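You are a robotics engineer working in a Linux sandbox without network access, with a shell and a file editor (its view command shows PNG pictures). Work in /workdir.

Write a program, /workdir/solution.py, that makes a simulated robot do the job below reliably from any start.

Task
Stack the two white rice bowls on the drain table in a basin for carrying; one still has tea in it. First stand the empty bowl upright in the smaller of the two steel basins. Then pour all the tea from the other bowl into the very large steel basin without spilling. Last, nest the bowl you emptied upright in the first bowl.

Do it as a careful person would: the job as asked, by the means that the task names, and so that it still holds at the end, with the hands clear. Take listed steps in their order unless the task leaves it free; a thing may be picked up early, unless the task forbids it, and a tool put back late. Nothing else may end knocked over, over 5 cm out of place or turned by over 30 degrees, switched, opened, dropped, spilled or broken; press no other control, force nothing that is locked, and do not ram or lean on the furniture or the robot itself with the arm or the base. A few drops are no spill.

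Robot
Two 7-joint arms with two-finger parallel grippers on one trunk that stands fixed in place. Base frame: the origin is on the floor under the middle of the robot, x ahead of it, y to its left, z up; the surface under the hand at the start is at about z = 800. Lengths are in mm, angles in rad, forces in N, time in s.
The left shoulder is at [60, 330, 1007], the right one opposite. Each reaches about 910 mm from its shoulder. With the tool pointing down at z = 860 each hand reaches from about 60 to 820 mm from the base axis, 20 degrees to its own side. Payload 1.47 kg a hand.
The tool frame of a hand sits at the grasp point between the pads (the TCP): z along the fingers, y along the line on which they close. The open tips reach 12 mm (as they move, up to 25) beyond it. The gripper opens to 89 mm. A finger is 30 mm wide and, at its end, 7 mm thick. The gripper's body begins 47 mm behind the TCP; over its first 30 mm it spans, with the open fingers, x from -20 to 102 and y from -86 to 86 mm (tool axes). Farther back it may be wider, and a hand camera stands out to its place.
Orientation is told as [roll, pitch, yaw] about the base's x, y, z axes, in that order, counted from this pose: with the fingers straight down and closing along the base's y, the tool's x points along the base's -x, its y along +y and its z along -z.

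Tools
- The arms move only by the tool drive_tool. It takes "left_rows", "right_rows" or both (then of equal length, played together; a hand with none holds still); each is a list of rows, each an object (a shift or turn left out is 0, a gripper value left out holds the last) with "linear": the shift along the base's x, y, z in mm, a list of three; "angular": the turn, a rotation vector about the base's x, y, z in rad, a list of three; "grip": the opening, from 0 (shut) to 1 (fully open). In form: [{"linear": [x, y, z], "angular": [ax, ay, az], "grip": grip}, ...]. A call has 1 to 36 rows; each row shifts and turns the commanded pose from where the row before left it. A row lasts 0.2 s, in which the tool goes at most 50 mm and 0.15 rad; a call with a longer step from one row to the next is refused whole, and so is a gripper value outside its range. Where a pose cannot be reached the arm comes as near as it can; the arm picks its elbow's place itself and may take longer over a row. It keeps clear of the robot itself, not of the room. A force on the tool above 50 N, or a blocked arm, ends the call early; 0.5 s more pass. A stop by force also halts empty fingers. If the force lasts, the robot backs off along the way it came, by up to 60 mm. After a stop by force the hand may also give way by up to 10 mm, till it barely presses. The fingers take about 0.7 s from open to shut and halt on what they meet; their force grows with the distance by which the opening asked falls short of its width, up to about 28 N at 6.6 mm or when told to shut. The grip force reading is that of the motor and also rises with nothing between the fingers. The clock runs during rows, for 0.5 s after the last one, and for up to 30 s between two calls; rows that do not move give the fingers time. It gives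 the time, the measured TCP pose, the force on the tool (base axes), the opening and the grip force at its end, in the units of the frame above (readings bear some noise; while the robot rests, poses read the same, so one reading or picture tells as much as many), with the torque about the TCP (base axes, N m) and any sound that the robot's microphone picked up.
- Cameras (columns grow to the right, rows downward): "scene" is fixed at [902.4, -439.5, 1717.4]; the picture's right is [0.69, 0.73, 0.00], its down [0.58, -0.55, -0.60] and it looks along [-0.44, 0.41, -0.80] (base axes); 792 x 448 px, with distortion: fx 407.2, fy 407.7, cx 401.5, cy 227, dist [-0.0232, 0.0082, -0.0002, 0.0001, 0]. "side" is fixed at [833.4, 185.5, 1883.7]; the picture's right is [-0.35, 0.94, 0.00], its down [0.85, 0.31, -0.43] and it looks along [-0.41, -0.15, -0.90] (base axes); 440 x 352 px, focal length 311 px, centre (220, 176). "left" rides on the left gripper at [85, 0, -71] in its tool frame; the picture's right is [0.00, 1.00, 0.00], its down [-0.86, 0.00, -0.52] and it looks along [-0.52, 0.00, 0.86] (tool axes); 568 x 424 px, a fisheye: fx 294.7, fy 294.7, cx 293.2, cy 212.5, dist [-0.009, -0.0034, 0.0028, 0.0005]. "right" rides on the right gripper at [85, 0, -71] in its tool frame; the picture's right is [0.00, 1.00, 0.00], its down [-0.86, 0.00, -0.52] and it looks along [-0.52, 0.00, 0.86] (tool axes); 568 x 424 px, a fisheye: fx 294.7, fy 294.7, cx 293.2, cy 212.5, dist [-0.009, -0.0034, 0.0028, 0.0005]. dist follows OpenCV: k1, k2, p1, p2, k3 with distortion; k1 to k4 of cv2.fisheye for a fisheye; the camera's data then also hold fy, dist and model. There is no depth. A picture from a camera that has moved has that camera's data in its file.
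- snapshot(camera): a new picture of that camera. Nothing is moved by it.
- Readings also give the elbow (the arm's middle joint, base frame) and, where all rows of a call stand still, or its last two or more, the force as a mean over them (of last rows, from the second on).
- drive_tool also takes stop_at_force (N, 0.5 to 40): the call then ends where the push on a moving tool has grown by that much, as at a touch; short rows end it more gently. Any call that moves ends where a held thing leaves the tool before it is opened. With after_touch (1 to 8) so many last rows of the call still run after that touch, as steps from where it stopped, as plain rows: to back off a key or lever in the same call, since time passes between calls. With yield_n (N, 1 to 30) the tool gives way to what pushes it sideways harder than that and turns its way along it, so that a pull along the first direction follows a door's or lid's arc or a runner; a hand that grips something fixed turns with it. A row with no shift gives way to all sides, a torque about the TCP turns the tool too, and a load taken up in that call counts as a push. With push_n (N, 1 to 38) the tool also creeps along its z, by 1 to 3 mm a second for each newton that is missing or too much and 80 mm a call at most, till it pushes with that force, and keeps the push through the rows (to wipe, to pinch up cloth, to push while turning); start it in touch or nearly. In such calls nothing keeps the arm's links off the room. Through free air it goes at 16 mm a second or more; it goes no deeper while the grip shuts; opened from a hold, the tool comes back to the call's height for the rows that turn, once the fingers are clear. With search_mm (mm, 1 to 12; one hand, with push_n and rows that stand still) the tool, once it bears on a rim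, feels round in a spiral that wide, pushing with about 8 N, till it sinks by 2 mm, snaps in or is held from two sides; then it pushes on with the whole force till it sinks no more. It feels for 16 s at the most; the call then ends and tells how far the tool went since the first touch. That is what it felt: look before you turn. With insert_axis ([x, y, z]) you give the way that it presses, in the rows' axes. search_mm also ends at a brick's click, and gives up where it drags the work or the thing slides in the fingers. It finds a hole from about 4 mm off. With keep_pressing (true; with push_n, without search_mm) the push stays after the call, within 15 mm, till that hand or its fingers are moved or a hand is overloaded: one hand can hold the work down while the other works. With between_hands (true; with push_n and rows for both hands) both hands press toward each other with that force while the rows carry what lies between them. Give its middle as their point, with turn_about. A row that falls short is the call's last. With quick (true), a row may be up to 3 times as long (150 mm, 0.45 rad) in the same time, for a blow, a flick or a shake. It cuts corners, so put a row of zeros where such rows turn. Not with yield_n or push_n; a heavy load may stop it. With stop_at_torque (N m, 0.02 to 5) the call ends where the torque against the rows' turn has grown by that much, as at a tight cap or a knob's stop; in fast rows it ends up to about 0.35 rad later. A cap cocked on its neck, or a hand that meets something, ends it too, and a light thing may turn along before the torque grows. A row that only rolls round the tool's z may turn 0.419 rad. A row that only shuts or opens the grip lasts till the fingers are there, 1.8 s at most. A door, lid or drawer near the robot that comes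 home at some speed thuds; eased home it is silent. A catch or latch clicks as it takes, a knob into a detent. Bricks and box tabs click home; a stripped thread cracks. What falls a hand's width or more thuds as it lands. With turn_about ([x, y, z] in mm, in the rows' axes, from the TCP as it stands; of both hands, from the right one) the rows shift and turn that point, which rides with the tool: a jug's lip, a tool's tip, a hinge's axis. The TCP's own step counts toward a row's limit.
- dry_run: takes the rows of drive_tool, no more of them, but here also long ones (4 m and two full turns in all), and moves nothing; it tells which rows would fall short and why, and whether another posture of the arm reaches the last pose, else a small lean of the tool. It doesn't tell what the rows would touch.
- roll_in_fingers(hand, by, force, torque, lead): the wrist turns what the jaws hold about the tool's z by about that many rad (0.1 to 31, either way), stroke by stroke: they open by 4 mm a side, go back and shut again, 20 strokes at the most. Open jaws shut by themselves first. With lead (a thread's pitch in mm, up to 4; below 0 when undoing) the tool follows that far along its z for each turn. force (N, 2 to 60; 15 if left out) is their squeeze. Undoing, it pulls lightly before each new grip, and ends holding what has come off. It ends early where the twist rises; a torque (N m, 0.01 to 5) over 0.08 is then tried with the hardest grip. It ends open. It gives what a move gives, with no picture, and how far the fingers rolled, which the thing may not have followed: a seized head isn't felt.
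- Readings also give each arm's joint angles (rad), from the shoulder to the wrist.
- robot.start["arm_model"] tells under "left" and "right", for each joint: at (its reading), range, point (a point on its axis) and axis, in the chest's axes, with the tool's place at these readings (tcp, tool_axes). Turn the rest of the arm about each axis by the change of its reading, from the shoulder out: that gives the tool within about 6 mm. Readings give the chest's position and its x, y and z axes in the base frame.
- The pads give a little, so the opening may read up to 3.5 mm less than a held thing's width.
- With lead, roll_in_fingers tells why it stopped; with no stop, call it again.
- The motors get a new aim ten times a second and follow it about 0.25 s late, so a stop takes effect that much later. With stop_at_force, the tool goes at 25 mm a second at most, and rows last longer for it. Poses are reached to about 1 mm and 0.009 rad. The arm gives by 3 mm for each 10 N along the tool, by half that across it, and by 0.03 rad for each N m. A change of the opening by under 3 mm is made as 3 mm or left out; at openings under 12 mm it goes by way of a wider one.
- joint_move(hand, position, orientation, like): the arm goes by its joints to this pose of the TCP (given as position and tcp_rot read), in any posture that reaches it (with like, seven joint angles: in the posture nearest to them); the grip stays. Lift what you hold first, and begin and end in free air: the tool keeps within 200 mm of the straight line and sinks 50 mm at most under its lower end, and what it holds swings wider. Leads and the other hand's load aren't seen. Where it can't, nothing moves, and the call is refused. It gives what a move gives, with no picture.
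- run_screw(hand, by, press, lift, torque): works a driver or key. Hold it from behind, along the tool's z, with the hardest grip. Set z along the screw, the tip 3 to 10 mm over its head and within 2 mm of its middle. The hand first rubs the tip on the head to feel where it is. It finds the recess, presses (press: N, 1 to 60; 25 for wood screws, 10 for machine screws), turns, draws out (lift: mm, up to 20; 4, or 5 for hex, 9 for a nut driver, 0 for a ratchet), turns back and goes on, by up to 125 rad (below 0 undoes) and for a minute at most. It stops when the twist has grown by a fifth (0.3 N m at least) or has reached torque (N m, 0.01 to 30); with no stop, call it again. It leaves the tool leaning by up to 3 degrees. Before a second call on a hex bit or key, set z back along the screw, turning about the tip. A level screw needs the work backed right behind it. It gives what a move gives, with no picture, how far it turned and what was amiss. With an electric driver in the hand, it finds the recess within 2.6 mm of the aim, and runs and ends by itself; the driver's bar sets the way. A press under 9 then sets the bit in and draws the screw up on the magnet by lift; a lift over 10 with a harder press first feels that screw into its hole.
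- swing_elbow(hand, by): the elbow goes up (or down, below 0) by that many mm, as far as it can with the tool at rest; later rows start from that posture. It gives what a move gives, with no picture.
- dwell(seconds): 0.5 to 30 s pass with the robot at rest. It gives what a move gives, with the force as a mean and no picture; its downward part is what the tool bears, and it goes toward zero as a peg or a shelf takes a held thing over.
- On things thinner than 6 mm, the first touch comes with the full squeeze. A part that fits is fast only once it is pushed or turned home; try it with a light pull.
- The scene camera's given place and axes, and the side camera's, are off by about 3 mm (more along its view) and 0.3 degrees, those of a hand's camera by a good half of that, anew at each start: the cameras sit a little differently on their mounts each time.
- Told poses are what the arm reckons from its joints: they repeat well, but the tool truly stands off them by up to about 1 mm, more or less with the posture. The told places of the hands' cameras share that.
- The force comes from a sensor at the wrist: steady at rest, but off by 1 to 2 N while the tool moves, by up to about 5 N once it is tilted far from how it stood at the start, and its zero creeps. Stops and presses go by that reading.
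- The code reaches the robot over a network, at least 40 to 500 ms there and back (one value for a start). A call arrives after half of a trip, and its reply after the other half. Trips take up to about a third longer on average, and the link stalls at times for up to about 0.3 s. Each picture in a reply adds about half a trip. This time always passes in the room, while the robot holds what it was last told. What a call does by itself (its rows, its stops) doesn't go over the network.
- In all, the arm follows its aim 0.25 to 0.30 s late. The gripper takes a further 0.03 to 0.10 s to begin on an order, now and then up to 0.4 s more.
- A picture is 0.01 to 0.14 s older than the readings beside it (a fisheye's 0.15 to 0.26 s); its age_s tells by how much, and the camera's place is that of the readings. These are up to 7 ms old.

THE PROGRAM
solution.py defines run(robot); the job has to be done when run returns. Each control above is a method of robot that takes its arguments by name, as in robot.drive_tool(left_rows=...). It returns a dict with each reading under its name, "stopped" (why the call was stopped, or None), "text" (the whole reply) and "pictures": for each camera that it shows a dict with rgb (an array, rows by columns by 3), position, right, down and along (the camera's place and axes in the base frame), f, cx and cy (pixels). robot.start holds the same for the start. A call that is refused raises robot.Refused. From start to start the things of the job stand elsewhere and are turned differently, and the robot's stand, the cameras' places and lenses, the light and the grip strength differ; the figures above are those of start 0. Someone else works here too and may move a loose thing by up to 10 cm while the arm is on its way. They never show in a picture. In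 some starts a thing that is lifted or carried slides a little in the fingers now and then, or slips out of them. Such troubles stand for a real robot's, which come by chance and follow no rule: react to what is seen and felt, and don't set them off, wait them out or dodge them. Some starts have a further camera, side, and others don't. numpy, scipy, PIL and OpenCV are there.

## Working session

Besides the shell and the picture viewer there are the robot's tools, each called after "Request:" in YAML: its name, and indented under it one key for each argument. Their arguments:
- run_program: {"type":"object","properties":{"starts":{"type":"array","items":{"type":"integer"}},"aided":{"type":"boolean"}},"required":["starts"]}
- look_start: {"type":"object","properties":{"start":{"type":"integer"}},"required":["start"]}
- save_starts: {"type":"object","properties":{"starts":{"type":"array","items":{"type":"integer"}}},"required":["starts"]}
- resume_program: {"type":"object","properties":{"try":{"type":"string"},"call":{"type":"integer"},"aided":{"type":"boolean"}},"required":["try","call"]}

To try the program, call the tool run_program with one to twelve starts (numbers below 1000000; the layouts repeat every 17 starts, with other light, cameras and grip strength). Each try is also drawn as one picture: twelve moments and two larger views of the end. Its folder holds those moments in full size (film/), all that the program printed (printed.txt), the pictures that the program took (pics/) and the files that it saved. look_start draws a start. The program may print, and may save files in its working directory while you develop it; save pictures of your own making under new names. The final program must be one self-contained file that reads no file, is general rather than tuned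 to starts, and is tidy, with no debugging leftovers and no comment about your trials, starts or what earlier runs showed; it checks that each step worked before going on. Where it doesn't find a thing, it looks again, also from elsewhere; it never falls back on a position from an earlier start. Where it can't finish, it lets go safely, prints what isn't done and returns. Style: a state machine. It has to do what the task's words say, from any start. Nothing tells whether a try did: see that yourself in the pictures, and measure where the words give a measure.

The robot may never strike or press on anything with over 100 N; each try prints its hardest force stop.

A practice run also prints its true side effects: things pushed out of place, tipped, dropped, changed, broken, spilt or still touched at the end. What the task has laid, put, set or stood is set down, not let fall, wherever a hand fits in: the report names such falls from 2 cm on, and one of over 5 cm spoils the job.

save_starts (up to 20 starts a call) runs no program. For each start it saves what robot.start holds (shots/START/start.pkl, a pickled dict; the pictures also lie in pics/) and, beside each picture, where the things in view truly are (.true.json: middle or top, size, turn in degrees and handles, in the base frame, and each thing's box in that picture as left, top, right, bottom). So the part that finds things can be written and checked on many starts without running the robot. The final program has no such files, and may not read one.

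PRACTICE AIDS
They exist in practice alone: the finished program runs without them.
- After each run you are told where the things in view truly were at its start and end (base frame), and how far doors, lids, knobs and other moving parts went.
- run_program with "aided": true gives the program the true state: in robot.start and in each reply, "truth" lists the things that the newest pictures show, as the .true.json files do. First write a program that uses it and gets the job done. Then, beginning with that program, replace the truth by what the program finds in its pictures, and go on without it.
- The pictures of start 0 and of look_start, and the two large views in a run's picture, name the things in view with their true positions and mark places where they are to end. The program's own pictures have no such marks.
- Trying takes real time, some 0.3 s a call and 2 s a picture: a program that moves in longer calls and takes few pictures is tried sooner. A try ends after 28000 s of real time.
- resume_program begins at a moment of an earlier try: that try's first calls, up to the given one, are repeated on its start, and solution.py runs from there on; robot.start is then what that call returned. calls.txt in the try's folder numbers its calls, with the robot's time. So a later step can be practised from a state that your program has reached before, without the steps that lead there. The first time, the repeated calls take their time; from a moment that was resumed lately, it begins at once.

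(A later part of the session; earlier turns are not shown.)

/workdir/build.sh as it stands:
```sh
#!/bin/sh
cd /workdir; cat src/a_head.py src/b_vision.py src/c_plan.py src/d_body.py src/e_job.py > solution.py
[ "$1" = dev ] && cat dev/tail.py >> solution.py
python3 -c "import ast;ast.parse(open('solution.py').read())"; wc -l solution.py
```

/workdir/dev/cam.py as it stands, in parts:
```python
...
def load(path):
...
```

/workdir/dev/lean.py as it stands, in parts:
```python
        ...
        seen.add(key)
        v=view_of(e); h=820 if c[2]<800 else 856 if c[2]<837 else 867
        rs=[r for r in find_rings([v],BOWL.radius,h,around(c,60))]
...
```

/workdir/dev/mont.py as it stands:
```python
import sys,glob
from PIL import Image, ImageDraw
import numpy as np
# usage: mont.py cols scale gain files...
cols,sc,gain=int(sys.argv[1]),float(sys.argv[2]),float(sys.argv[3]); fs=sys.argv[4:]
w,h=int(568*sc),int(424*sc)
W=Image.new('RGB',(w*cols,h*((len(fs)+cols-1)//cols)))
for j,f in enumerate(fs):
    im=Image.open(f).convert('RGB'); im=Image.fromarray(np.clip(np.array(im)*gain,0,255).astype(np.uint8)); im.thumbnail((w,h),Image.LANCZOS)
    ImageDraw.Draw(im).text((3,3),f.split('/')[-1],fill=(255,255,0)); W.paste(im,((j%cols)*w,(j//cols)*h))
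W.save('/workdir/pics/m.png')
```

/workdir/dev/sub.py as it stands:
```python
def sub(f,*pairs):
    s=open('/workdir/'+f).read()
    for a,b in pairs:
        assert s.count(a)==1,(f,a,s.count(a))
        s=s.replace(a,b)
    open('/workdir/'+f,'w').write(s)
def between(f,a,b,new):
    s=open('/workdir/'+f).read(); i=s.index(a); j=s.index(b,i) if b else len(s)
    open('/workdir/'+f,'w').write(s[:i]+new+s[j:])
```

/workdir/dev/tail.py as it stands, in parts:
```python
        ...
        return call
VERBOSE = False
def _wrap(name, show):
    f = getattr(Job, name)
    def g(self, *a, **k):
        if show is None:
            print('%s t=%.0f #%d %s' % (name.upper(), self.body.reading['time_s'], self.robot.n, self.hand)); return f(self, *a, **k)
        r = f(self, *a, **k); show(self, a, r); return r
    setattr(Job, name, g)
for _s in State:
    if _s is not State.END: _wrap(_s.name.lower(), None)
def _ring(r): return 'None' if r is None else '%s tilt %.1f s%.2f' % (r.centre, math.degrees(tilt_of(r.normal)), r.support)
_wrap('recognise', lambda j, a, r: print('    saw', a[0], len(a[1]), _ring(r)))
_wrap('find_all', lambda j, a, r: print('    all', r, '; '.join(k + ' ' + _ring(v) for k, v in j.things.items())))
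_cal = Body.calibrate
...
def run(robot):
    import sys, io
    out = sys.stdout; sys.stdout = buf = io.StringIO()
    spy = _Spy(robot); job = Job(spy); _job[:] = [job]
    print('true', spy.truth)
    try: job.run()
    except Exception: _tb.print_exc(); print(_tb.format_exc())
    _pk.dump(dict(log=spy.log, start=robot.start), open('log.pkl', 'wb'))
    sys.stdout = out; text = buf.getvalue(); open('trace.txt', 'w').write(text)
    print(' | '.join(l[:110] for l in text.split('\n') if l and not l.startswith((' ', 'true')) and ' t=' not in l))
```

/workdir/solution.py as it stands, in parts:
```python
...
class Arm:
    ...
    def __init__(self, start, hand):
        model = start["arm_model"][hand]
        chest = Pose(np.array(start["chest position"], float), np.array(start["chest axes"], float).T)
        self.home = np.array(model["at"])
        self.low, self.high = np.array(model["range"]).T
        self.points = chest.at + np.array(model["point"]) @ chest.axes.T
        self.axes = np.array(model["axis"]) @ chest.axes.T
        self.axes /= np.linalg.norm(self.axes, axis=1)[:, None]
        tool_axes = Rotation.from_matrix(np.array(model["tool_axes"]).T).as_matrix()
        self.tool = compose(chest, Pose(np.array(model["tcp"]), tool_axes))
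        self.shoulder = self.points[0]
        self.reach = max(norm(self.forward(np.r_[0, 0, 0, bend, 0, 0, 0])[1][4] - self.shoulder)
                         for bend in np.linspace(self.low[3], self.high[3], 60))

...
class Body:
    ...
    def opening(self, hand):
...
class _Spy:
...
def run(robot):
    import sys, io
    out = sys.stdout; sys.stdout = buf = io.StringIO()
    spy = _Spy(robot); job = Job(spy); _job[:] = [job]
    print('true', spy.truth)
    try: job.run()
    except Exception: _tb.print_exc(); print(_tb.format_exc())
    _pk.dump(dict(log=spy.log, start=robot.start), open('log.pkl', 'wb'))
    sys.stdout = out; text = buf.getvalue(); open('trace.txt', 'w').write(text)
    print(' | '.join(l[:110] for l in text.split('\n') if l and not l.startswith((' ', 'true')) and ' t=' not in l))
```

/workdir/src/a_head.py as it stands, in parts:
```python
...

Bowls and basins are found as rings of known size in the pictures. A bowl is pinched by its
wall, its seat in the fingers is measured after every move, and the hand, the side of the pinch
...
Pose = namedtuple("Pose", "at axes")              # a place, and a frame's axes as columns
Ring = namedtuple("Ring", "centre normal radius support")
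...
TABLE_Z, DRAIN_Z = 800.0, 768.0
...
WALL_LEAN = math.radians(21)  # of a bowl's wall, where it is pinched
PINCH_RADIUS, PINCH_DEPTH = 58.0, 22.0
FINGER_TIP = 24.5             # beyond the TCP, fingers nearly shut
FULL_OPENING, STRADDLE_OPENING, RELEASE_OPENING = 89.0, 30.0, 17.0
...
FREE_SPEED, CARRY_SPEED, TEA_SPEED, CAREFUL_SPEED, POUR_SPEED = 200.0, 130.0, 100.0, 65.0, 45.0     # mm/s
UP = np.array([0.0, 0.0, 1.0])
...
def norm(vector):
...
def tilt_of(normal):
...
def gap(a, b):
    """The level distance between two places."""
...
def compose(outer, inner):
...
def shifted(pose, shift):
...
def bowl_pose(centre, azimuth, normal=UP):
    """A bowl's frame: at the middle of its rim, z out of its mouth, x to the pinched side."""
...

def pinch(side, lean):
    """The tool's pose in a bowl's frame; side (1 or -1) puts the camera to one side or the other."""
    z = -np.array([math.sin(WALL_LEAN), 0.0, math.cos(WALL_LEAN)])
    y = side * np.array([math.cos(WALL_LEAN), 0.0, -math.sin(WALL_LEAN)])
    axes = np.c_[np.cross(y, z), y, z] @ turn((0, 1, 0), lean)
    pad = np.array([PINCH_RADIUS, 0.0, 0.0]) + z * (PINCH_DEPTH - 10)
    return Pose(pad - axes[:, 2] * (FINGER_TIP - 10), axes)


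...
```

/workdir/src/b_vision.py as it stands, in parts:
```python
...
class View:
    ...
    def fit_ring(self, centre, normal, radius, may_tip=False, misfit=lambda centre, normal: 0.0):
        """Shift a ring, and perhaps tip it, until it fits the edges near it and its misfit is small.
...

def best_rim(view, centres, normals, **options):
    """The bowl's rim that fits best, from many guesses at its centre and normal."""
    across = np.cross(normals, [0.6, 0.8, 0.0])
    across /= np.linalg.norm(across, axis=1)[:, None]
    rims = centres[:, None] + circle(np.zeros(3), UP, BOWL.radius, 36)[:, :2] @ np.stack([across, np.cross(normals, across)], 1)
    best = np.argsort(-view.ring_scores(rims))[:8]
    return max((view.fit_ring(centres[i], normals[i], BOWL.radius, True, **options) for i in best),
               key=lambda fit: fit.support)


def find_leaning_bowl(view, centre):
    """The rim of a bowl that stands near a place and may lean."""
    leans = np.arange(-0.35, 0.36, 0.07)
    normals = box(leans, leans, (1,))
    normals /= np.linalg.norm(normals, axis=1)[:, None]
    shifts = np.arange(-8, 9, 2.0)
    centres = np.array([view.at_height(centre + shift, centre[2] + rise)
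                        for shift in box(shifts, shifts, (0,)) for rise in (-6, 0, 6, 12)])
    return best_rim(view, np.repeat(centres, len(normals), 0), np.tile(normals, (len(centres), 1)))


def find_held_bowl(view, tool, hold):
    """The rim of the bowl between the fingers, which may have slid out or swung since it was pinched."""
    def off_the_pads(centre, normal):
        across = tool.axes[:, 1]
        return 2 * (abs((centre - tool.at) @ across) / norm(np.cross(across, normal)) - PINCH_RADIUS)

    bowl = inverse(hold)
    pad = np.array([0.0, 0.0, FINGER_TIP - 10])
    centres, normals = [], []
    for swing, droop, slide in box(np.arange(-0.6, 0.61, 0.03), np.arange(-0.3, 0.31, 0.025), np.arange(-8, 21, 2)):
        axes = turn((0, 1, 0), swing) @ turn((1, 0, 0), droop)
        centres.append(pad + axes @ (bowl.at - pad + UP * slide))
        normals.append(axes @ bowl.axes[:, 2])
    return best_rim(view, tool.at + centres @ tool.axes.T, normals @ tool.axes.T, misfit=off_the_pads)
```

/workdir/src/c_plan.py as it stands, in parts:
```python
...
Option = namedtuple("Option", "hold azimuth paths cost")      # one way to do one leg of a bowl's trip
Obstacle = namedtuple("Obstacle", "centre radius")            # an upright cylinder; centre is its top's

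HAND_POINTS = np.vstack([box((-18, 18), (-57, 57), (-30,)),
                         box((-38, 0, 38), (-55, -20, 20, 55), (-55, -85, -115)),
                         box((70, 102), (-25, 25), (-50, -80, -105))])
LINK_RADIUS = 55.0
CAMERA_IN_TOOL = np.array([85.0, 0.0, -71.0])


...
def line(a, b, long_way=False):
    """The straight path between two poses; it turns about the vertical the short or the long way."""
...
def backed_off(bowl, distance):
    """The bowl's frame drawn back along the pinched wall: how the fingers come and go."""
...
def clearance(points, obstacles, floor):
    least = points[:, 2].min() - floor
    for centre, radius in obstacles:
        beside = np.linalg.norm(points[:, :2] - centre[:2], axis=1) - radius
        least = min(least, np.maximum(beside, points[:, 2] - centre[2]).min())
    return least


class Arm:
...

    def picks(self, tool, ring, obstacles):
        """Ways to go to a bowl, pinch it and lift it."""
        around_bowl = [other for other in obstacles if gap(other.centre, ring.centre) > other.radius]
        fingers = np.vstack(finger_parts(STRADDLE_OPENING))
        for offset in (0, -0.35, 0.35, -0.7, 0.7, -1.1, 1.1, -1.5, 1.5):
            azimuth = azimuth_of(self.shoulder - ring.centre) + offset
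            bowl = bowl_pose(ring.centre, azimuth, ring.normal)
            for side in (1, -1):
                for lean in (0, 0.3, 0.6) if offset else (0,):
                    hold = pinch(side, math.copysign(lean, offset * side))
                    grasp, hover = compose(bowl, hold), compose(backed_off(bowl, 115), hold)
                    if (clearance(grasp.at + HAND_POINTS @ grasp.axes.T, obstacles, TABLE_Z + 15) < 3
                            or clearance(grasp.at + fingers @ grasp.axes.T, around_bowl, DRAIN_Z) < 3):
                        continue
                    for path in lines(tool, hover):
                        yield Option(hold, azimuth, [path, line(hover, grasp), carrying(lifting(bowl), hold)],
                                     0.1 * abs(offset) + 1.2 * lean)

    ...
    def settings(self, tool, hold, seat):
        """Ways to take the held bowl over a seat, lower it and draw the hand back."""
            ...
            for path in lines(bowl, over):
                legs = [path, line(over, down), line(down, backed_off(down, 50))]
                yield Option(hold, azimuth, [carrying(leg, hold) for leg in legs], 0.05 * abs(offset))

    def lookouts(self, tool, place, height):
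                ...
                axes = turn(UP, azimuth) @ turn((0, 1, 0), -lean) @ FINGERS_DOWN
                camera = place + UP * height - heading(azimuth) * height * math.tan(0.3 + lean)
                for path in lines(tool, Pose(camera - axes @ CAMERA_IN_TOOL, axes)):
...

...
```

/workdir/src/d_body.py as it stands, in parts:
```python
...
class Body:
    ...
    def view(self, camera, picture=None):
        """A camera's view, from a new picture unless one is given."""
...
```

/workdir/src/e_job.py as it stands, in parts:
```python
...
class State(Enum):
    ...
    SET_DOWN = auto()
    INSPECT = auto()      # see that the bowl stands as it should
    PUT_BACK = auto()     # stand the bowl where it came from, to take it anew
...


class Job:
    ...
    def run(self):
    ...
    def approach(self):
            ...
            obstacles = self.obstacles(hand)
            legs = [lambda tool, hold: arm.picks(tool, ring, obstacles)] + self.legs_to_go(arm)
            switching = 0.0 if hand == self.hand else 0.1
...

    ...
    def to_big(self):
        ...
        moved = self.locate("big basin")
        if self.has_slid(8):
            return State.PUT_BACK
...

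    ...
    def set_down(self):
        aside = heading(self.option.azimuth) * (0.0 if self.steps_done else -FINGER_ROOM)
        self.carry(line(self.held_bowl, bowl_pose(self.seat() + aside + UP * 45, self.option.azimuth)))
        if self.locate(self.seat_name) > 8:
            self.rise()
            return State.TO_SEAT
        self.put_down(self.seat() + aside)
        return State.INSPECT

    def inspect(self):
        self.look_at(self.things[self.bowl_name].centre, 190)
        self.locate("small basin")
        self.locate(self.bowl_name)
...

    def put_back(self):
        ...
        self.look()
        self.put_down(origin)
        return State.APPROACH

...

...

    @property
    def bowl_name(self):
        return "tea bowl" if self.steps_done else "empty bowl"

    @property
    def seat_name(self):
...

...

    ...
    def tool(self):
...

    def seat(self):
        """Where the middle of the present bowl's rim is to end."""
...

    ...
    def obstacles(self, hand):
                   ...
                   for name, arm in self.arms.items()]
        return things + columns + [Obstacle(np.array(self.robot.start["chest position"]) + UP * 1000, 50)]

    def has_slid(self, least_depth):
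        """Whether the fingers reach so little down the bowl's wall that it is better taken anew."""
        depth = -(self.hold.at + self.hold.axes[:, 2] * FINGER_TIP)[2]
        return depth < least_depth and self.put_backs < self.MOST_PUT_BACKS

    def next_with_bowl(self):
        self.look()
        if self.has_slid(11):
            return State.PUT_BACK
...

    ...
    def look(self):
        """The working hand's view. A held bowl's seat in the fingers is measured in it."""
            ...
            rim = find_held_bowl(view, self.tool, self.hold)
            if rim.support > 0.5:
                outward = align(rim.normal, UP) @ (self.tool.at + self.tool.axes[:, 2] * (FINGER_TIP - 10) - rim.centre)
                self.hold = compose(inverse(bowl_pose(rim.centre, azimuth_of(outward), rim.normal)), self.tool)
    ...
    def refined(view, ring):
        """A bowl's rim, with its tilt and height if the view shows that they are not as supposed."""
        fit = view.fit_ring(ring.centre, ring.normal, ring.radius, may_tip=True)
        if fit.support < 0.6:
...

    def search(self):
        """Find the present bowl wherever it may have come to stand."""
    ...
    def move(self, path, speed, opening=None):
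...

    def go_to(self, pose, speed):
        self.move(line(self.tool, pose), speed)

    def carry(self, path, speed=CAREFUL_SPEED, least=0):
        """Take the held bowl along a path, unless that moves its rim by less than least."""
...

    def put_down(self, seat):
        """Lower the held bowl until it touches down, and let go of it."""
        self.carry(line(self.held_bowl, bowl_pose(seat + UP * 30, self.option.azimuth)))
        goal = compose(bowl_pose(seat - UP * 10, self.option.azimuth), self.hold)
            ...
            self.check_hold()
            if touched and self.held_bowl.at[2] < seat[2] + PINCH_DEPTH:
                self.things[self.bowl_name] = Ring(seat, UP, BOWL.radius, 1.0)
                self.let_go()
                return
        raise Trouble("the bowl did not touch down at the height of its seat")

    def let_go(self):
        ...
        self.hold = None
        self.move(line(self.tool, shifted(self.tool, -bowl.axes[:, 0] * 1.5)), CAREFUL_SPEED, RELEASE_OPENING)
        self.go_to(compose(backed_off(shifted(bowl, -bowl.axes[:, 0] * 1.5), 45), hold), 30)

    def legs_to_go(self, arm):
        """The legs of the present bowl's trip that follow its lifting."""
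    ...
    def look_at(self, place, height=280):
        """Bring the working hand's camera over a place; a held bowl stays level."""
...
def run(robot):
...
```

```bash
cd /workdir && python3 - <<'EOF'
exec(open('dev/sub.py').read())
sub('src/a_head.py',
("PINCH_RADIUS, PINCH_DEPTH = 58.0, 22.0\n","PINCH_RADIUS = 58.0\nDEEP_PINCH, PLAIN_PINCH = 29.0, 23.0      # how far the fingers reach down the wall, with tea and without\n"),
("def pinch(side, lean):","def pinch(side, lean, depth):"),
("z * (PINCH_DEPTH - 10)","z * (depth - 10)"))
sub('src/b_vision.py',
("leans = np.arange(-0.35, 0.36, 0.07)","leans = np.arange(-0.28, 0.29, 0.07)"),
("key=lambda fit: fit.support)\n\n\ndef find_leaning","key=rating)\n\n\ndef find_leaning"),
("def best_rim(view, centres, normals, **options):","def best_rim(view, centres, normals, rating, **options):"),
("""    return best_rim(view, np.repeat(centres, len(normals), 0), np.tile(normals, (len(centres), 1)))""",
 """    return best_rim(view, np.repeat(centres, len(normals), 0), np.tile(normals, (len(centres), 1)), likelihood)"""),
("def find_leaning_bowl(","""def likelihood(ring):
    \"\"\"Of two standing rims that look alike, the more level one is the likelier.\"\"\"
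    return ring.support - 0.3 * tilt_of(ring.normal)


def find_leaning_bowl("""),
("normals @ tool.axes.T, misfit=off_the_pads)","normals @ tool.axes.T,\n                    lambda fit: fit.support, misfit=off_the_pads)"))
sub('src/c_plan.py',
("# an upright cylinder; centre is its top's","# an upright, hollow cylinder; centre is its top's"),
("(-57, 57), (-30,))","(-57, 57), (-30, -42))"),
("""        beside = np.linalg.norm(points[:, :2] - centre[:2], axis=1) - radius
        least = min(least, np.maximum(beside, points[:, 2] - centre[2]).min())
""","""        beside, above = np.linalg.norm(points[:, :2] - centre[:2], axis=1) - radius, points[:, 2] - centre[2]
        least = min(least, np.max([beside, above, above / 2 - beside - 10], axis=0).min())
"""),
("def picks(self, tool, ring, obstacles):","def picks(self, tool, ring, depth, obstacles):"),
("""        around_bowl = [other for other in obstacles if gap(other.centre, ring.centre) > other.radius]
""",""),
("around_bowl, DRAIN_Z) < 3","obstacles, DRAIN_Z) < 1"),
("math.copysign(lean, offset * side))","math.copysign(lean, offset * side), depth)"),
("backed_off(bowl, 115)","backed_off(bowl, HOVER)"),
("line(down, backed_off(down, 50))","line(down, backed_off(down, HOVER))"),
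("LINK_RADIUS = 55.0\n","LINK_RADIUS = 55.0\nHOVER = 115.0                 # the hand looks at a bowl from this far behind its pinch\n"),
("math.tan(0.3 + lean)","math.tan(0.45 + lean)"))
sub('src/e_job.py',
("arm.picks(tool, ring, obstacles)","arm.picks(tool, ring, DEEP_PINCH if self.steps_done == 1 else PLAIN_PINCH, obstacles)"),
("        self.look_at(self.things[self.bowl_name].centre, 190)\n",""),
("seat[2] + PINCH_DEPTH","seat[2] + self.pinch_depth + 6"),
("bowl_pose(seat + UP * 30,","bowl_pose(seat + UP * (self.pinch_depth + 8),"),
("""        depth = -(self.hold.at + self.hold.axes[:, 2] * FINGER_TIP)[2]
        return depth < least_depth""","        return self.pinch_depth < least_depth"),
("""    def seat(self):""","""    @property
    def pinch_depth(self):
        return -(self.hold.at + self.hold.axes[:, 2] * FINGER_TIP)[2]

    def seat(self):"""),
("if rim.support > 0.5:\n                outward","if rim.support > 0.35:\n                outward"),
("self.has_slid(11)","self.has_slid(19 if self.steps_done == 1 else 14)"),
("self.has_slid(8)","self.has_slid(13)"),
("""45), hold), 30)
""","""45), hold), 30)
        self.go_to(compose(backed_off(bowl, HOVER), hold), CARRY_SPEED)
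"""))
between('src/e_job.py','        fit = view.fit_ring(ring.centre, ring.normal, ring.radius, may_tip=True)','    def search(self)','''        fit = find_leaning_bowl(view, ring.centre)
        if fit.support < 0.7:
            return ring
        if likelihood(fit) > ring.support + 0.03 and (tilt_of(fit.normal) > 0.05 or abs(fit.centre - ring.centre)[2] > 8):
            return fit
        return ring._replace(support=max(ring.support, fit.support))

''')
sub('dev/tail.py',
("self.robot.n, self.hand)); return f(self, *a, **k)","self.robot.n, self.hand)); _states.append((self.robot.n, name, _dump(self))); return f(self, *a, **k)"),
("VERBOSE = False\n","""VERBOSE = False
_states = []
def _dump(j):
    L = lambda t: None if t is None else [np.asarray(x).tolist() for x in t]
    return dict(things={k: L(v) for k, v in j.things.items()}, steps_done=j.steps_done, hand=j.hand, parked=list(j.parked), hold=L(j.hold),
                option=None if j.option is None else (L(j.option.hold), j.option.azimuth), advance=dict(j.body.camera_advance))
def _load(j, d):
    P = lambda t: None if t is None else Pose(np.array(t[0]), np.array(t[1]))
    j.things = {k: Ring(np.array(v[0]), np.array(v[1]), v[2], v[3]) for k, v in d['things'].items()}
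    j.steps_done, j.hand, j.parked, j.hold = d['steps_done'], d['hand'], set(d['parked']), P(d['hold'])
    j.option = d['option'] and Option(P(d['option'][0]), d['option'][1], [], 0); j.body.camera_advance = d['advance']
    j.body.fixed_cameras = d.get('fixed', ['scene'])
"""),
("dict(log=spy.log, start=robot.start)","dict(log=spy.log, start=robot.start, states=_states)"),
("    try: job.run()\n","    try: EXPERIMENT(job) if 'EXPERIMENT' in globals() else job.run()\n"))
EOF
sed -i 's/h=820 if/h=820. if/' dev/lean.py; python3 dev/lean.py '/workdir/runs/00[67]*/log.pkl' | grep -v "start9" | cut -c1-70 | tail -12; ./build.sh dev
```

```text
start1 63 z 844.0 true 5 seen 5.1 s0.94 (level s0.76) [-0.4  0.7  2. ]
start2 66 z 844.0 true 5 seen 4.5 s0.93 (level s0.74) [-0.7  0.5 -0.4]
start3 61 z 845.0 true 5 seen 5.8 s0.94 (level s0.52) [-4.   1.7  2.2]
start4 67 z 844.0 true 5 seen 5.1 s0.95 (level s0.74) [ 1.7 -1.1  0.9]
start6 62 z 843.0 true 2 seen 2.2 s0.96 (level s0.92) [ 2.8 -0.3  4. ]
start8 70 z 843.0 true 3 seen 3.2 s0.95 (level s0.85) [-0.4  2.5 -1.2]
start11 72 z 845.0 true 9 seen 13.1 s0.92 (level s0.54) [-1.2  1.3  1.
start13 6 z 795.0 true 0 seen 3.6 s0.80 (level s0.79) [0.9 1.1 0.3]
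start13 62 z 844.0 true 6 seen 5.7 s0.94 (level s0.65) [2.7 0.3 2.2]
78 [[0.4 1.1 4.1]
 [2.7 4.2 4.9]
 [0.9 1.  1. ]] 0.44724059104919434
1221 solution.py
```

Request:
run_program:
  starts: [11,12]
  aided: true

```text
start 11: the program ran to its end; ended at 282 s after 141 calls; force stops 0; side effects: none; picture: runs/008_start11/film.png
truly, at the start (base frame, mm): white rice bowl middle [631.0, -102.0, 795.0], turned 98.0 degrees; steel basin middle [328.0, 399.0, 829.0], turned -70.0 degrees; white rice bowl middle [729.0, 236.0, 795.0], turned 75.0 degrees; big steel basin middle [340.0, -90.0, 843.0], turned -90.0 degrees; bowl top [631.0, -102.0, 777.0], turned 98.0 degrees; purple cloth middle [535.0, -279.0, 797.0], its own corners [[474.0, -207.0, 801.0], [472.0, -213.0, 804.0], [470.0, -215.0, 807.0], [482.0, -207.0, 810.0]], 25% lying open
truly, at the end (base frame, mm): white rice bowl middle [320.0, 380.0, 831.0], turned 108.0 degrees; steel basin middle [327.0, 396.0, 829.0], turned -71.0 degrees; white rice bowl middle [317.0, 376.0, 845.0], turned -142.0 degrees; big steel basin middle [340.0, -90.0, 843.0], turned -90.0 degrees; bowl top [320.0, 380.0, 813.0], turned 108.0 degrees
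The tea bowl does not stand as it should; taking it again. | The tea bowl does not stand as it should; taking it again. | APPROACH: no hand can take the tea bowl to where it has to go | APPROACH: no hand can take the tea bowl to where it has to go | APPROACH: no hand can take the tea bowl to where it has to go | APPROACH: no hand can take the tea bowl to where it has to go | APPROACH: no hand can take the tea bowl to where it has to go | APPROACH: no hand can take the tea bowl to where it has to go | APPROACH: no hand can take the tea bowl to where it has to go | APPROACH: no hand can take the tea bowl to where it has to go | APPROACH: no hand can take the tea bowl to where it has to go | Not done: nest the emptied bowl in the first.

start 12: the program ran to its end; ended at 204 s after 114 calls; force stops 0; side effects: none; picture: runs/008_start12/film.png
truly, at the start (base frame, mm): white rice bowl middle [631.0, -102.0, 795.0], turned 98.0 degrees; steel basin middle [378.0, 391.0, 829.0], turned -149.0 degrees; white rice bowl middle [711.0, 76.0, 795.0], turned -139.0 degrees; big steel basin middle [340.0, -90.0, 843.0], turned -90.0 degrees; bowl top [631.0, -102.0, 777.0], turned 98.0 degrees
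truly, at the end (base frame, mm): white rice bowl middle [376.0, 383.0, 831.0], turned 101.0 degrees; steel basin middle [378.0, 391.0, 829.0], turned -149.0 degrees; white rice bowl middle [375.0, 379.0, 844.0], turned -101.0 degrees; big steel basin middle [340.0, -90.0, 843.0], turned -90.0 degrees; bowl top [376.0, 383.0, 813.0], turned 101.0 degrees
The tea bowl does not stand as it should; taking it again. | APPROACH: no hand can take the tea bowl to where it has to go | APPROACH: no hand can take the tea bowl to where it has to go | APPROACH: no hand can take the tea bowl to where it has to go | APPROACH: no hand can take the tea bowl to where it has to go | APPROACH: no hand can take the tea bowl to where it has to go | APPROACH: no hand can take the tea bowl to where it has to go | APPROACH: no hand can take the tea bowl to where it has to go | APPROACH: no hand can take the tea bowl to where it has to go | APPROACH: no hand can take the tea bowl to where it has to go | Not done: nest the emptied bowl in the first.
```

```bash
cd /workdir && python3 dev/brief.py runs/008_* | cut -c1-200; sed -n '/^TO_SEAT/,$p' runs/008_start12/trace.txt | grep -v advance | sed 's/ b\[340.*//' | cut -c1-150 | sed -n '9,19p;39,54p'; python3 -c "
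import pickle
for s in (11,12): print([(n,k) for n,k,d in pickle.load(open('runs/008_start%d/log.pkl'%s,'rb'))['states']][:18])"; ls runs/008_start12/pics | grep png | tr '\n' ' '
```

```text
11 Su Ap Gr Li 23/22 >s Se In Ap Gr Li 27/26 >b Po >s Se In Ap Gr Li 20/20 >s >s Se 21/20! In Ap Re Ap Re Ap Re Ap Re Ap Re Ap Re Ap Re Ap Re Ap Gi ||  w[320,380,831]/0 s[327,396,829]/0 w[317,376,845]
12 Su Ap Gr Li 19/21 >s Se In Ap Gr Li 26/27 >b Po >s 23/26 Se In Ap Re Ap Re Ap Re Ap Re Ap Re Ap Re Ap Re Ap Re Ap Gi ||  w[376,383,831]/0 s[378,391,829]/0 w[375,379,844]/9
      #19 drive_tool right 48.5 [358.8, 340.2, 858.3] F [-0.2, 0.9, -1.1] op 5.2 ["stopped in row 15 (right hand): the force on the tool changed by as
INSPECT t=54 #22 right
      #23 true w[381, 394, 831]/0 s[378, 391, 829]/0 w[711, 76, 795]/0
    saw small basin 1 [380.8 387.  857. ] tilt 0.0 s0.72
    saw empty bowl 1 [383.2 391.5 856. ] tilt 0.0 s0.90
APPROACH t=54 #24 right
    saw tea bowl 1 [711.5  72.9 820. ] tilt 0.0 s0.85
GRASP t=66 #27 right
    saw tea bowl 1 [711.5  72.1 820. ] tilt 0.0 s0.80
      #30 drive_tool right 73.5 [662.9, 42.6, 815.5] F [-0.2, 0.6, 0.4] op 30.0 []
LIFT t=75 #31 right
      #54 true w[381, 394, 831]/0 s[378, 391, 829]/0 w[382, 391, 939]/1
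    held tip [ 48.7   0.1 -23.2] swing 1.4 wall 21.0 mid [383.5 391.  936.2] tilt 0.2 s0.79 op 6.0 truedepth 26.0
    saw empty bowl 1 [383.3 391.4 856. ] tilt 0.0 s0.89
SET_DOWN t=137 #54 right
      #56 true w[381, 394, 831]/0 s[378, 391, 829]/0 w[381, 391, 890]/1
    held tip [ 48.6   0.  -23. ] swing 1.1 wall 21.0 mid [383.4 391.  886.7] tilt 0.1 s0.64 op 6.0 truedepth 26.3
    saw empty bowl 1 [383.  393.7 856. ] tilt 0.0 s0.56
      #58 drive_tool right 143.5 [359.1, 341.9, 877.8] F [-0.1, 1.4, -0.6] op 6.0 ["stopped in row 11 (right hand): the force on the tool changed by a
INSPECT t=149 #61 right
      #62 true w[376, 383, 831]/0 s[378, 391, 829]/0 w[375, 379, 844]/9
    saw small basin 1 [381.1 388.8 857. ] tilt 0.0 s0.78
    saw tea bowl 1 [378.5 380.  869.2] tilt 9.2 s0.88
The tea bowl does not stand as it should; taking it again.
APPROACH t=149 #63 right
    saw tea bowl 1 [378.3 380.  869.4] tilt 9.2 s0.89
APPROACH: no hand can take the tea bowl to where it has to go
[(0, 'survey'), (0, 'approach'), (6, 'grasp'), (10, 'lift'), (12, 'to_seat'), (15, 'set_down'), (22, 'inspect'), (24, 'approach'), (29, 'grasp'), (33, 'lift'), (35, 'to_big'), (39, 'pour'), (52, 'to_seat'), (55, 'set_down'), (62, 'inspect'), (64, 'approach'), (69, 'grasp'), (73, 'lift')]
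[(0, 'survey'), (0, 'approach'), (6, 'grasp'), (10, 'lift'), (12, 'to_seat'), (15, 'set_down'), (22, 'inspect'), (24, 'approach'), (27, 'grasp'), (31, 'lift'), (33, 'to_big'), (36, 'pour'), (51, 'to_seat'), (54, 'set_down'), (61, 'inspect'), (63, 'approach'), (64, 'recover'), (69, 'approach')]
000_left.png 000_right.png 000_scene.png 000_side.png 008_right.png 010_right.png 016_right.png 020_right.png 022_right.png 030_right.png 031_right.png 035_right.png 038_right.png 043_right.png 048_right.png 050_right.png 054_right.png 058_right.png 062_right.png 066_right.png 071_right.png 073_right.png 080_right.png 081_right.png 082_right.png 086_right.png 087_scene.png 088_side.png 089_right.png 092_right.png 093_scene.png 094_side.png 095_right.png 098_right.png 099_scene.png 100_side.png 101_right.png 104_right.png 105_scene.png 106_side.png 107_right.png 110_right.png 111_scene.png 112_side.png 113_right.png 116_right.png 117_scene.png 118_side.png 119_right.png 122_right.png 123_scene.png 124_side.png 125_right.png 128_right.png 129_scene.png 130_side.png 131_right.png 
```

```bash
cd /workdir && python3 - <<'EOF'
exec(open('dev/sub.py').read())
sub('src/a_head.py',
("DEEP_PINCH, PLAIN_PINCH = 29.0, 23.0      # how far the fingers reach down the wall, with tea and without\n",
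 "DEEP_PINCH, PLAIN_PINCH, SHORT_PINCH = 29.0, 23.0, 12.0       # down the wall: with tea, without, and for nesting\n"))
sub('src/e_job.py',
("""    INSPECT = auto() ""","""    SHORTEN = auto()      # pinch nearer the rim, so that the finger doesn't keep the bowls apart
    INSPECT = auto() """),
("""        self.put_down(self.seat() + aside)
        return State.INSPECT
""","""        self.lower(self.seat() + aside)
        if self.steps_done and self.pinch_depth > SHORT_PINCH + 3:
            return State.SHORTEN
        self.let_go()
        return State.INSPECT

    def shorten(self):
        bowl, hold, slide = self.held_bowl, self.hold, self.pinch_depth + 2 - SHORT_PINCH
        inward = -bowl.axes[:, 0] * (RELEASE_OPENING - self.body.opening(self.hand)) / 2
        self.hold = None
        self.go_to(shifted(self.tool, inward), CAREFUL_SPEED, RELEASE_OPENING)
        self.go_to(compose(backed_off(shifted(bowl, inward / 2), slide), hold), 30)
        self.body.grip(self.hand, 0)
        self.hold = compose(backed_off(Pose(np.zeros(3), np.eye(3)), slide), hold)
        if self.body.opening(self.hand) < 2:
            self.let_go()
            return State.INSPECT
        self.go_to(shifted(self.tool, UP * 5), CAREFUL_SPEED)
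        self.look()
        return State.SET_DOWN
"""),
("""        self.carry(line(self.held_bowl, bowl_pose(self.seat() + aside + UP * 45, self.option.azimuth)))
""","""        self.carry(line(self.held_bowl, bowl_pose(self.seat() + aside + UP * 45, self.option.azimuth)))
"""),
("""        self.put_down(origin)
""","""        self.lower(origin)
        self.let_go()
"""),
("""    def put_down(self, seat):
        \"\"\"Lower the held bowl until it touches down, and let go of it.\"\"\"""","""    def lower(self, seat):
        \"\"\"Lower the held bowl until it touches down.\"\"\""""),
("""                self.let_go()
                return
""","""                return
"""),
("""    def go_to(self, pose, speed):
        self.move(line(self.tool, pose), speed)""","""    def go_to(self, pose, speed, opening=None):
        self.move(line(self.tool, pose), speed, opening)"""),
("""        self.move(line(self.tool, shifted(self.tool, -bowl.axes[:, 0] * 1.5)), CAREFUL_SPEED, RELEASE_OPENING)
        self.go_to(compose(backed_off(shifted(bowl, -bowl.axes[:, 0] * 1.5), 45), hold), 30)
""","""        self.go_to(shifted(self.tool, UP * 1.5), CAREFUL_SPEED, RELEASE_OPENING)
        self.go_to(compose(backed_off(bowl, 45), hold), 30)
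"""))
EOF
cat > dev/exp.py <<'EOF'
# usage: exp.py run n  (body of the experiment on stdin) -> solution.py
import sys,pickle,subprocess,json
run,n=sys.argv[1],int(sys.argv[2])
d=pickle.load(open('/workdir/runs/%s/log.pkl'%run,'rb'))
st=[s for s in d['states'] if s[0]<=n][-1][2]
st['fixed']=[c for c in d['start']['pictures'] if c not in ('left','right')]
subprocess.run(['/workdir/build.sh','dev'])
keep={k:d['start'][k] for k in ('arm_model','chest position','chest axes')}
s=open('/workdir/solution.py').read()
s=s.replace("    spy = _Spy(robot);","    robot.start.update(robot.dwell(seconds=0.5)); robot.start.update(%r); robot.start.setdefault('pictures',{})\n    spy = _Spy(robot);"%json.loads(json.dumps(keep)))
s+='''
def _from(job, state, stop=()):
    while state not in (State.END, State.GIVE_UP) and state not in stop: state = getattr(job, state.name.lower())()
def EXPERIMENT(job):
    _load(job, %r)
'''%st+''.join('    '+l for l in sys.stdin)
open('/workdir/solution.py','w').write(s)
EOF
python3 dev/exp.py 008_start12 54 <<'EOF'
g = job.body.grip
def grip(h, o):
    job.body.view(h); g(h, o); job.body.view(h)
job.body.grip = grip
_from(job, State.SET_DOWN, [State.APPROACH])
EOF
```

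```text
1240 solution.py
```

Request:
resume_program:
  try: "008_start12"
  call: 53
  aided: true

```text
start 12: the program ran to its end; ended at 170 s after 23 calls; force stops 0; side effects: none; picture: runs/009_start12/film.png
truly, at the start (base frame, mm): white rice bowl middle [631.0, -102.0, 795.0], turned 98.0 degrees; steel basin middle [378.0, 391.0, 829.0], turned -149.0 degrees; white rice bowl middle [711.0, 76.0, 795.0], turned -139.0 degrees; big steel basin middle [340.0, -90.0, 843.0], turned -90.0 degrees; bowl top [631.0, -102.0, 777.0], turned 98.0 degrees
truly, at the end (base frame, mm): white rice bowl middle [387.0, 396.0, 831.0], turned 97.0 degrees; steel basin middle [378.0, 391.0, 829.0], turned -149.0 degrees; white rice bowl middle [387.0, 396.0, 840.0], turned -105.0 degrees; big steel basin middle [340.0, -90.0, 843.0], turned -90.0 degrees; bowl top [387.0, 396.0, 813.0], turned 97.0 degrees
```

```bash
cd /workdir && sed 's/ b\[340.*//' runs/009_start12/trace.txt | cut -c1-140; python3 dev/mont.py 3 0.7 1.2 $(ls runs/009_start12/pics/*right.png | tail -6)
```

```text
true w[381, 394, 831]/0 s[378, 391, 829]/0 w[381, 391, 940]/1
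SET_DOWN t=138 #0 right
      #2 true w[381, 394, 831]/0 s[378, 391, 829]/0 w[381, 391, 889]/1
    held tip [ 48.2   0.  -23.6] swing 1.2 wall 21.2 mid [382.7 391.2 886.3] tilt 0.3 s0.65 op 6.0 truedepth 26.3
    saw empty bowl 1 [384.7 390.4 856. ] tilt 0.0 s0.56
      #4 drive_tool right 143.8 [361.7, 338.1, 882.9] F [-0.4, 0.4, 0.0] op 6.0 ["stopped in row 8 (right hand): the force on the tool chang
SHORTEN t=144 #4 right
      #7 true w[383, 398, 831]/0 s[378, 391, 829]/0 w[383, 389, 847]/15
      #9 true w[386, 395, 831]/0 s[378, 391, 829]/0 w[387, 393, 858]/4
      #11 true w[386, 395, 831]/0 s[378, 391, 829]/0 w[387, 393, 864]/4
    held tip [53.8 -0.5 -9. ] swing -1.9 wall 20.2 mid [389.  392.6 861.2] tilt 3.4 s0.56 op 5.6 truedepth 11.9
SET_DOWN t=149 #11 right
      #13 true w[386, 395, 831]/0 s[378, 391, 829]/0 w[382, 391, 889]/1
    held tip [ 52.8  -0.6 -10.4] swing -2.0 wall 20.7 mid [383.9 389.7 887. ] tilt 0.5 s0.66 op 5.6 truedepth 12.3
    saw empty bowl 1 [389.6 393.  856. ] tilt 0.0 s0.63
      #15 drive_tool right 155.7 [365.2, 336.6, 881.2] F [-0.3, 0.6, -0.2] op 5.6 ["stopped in row 9 (right hand): the force on the tool cha
INSPECT t=161 #18 right
      #19 true w[387, 396, 831]/0 s[378, 391, 829]/0 w[387, 396, 840]/0
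    saw small basin 1 [380.6 386.8 857. ] tilt 0.0 s0.83
    saw tea bowl 1 [389.4 391.9 867. ] tilt 0.0 s0.82
```

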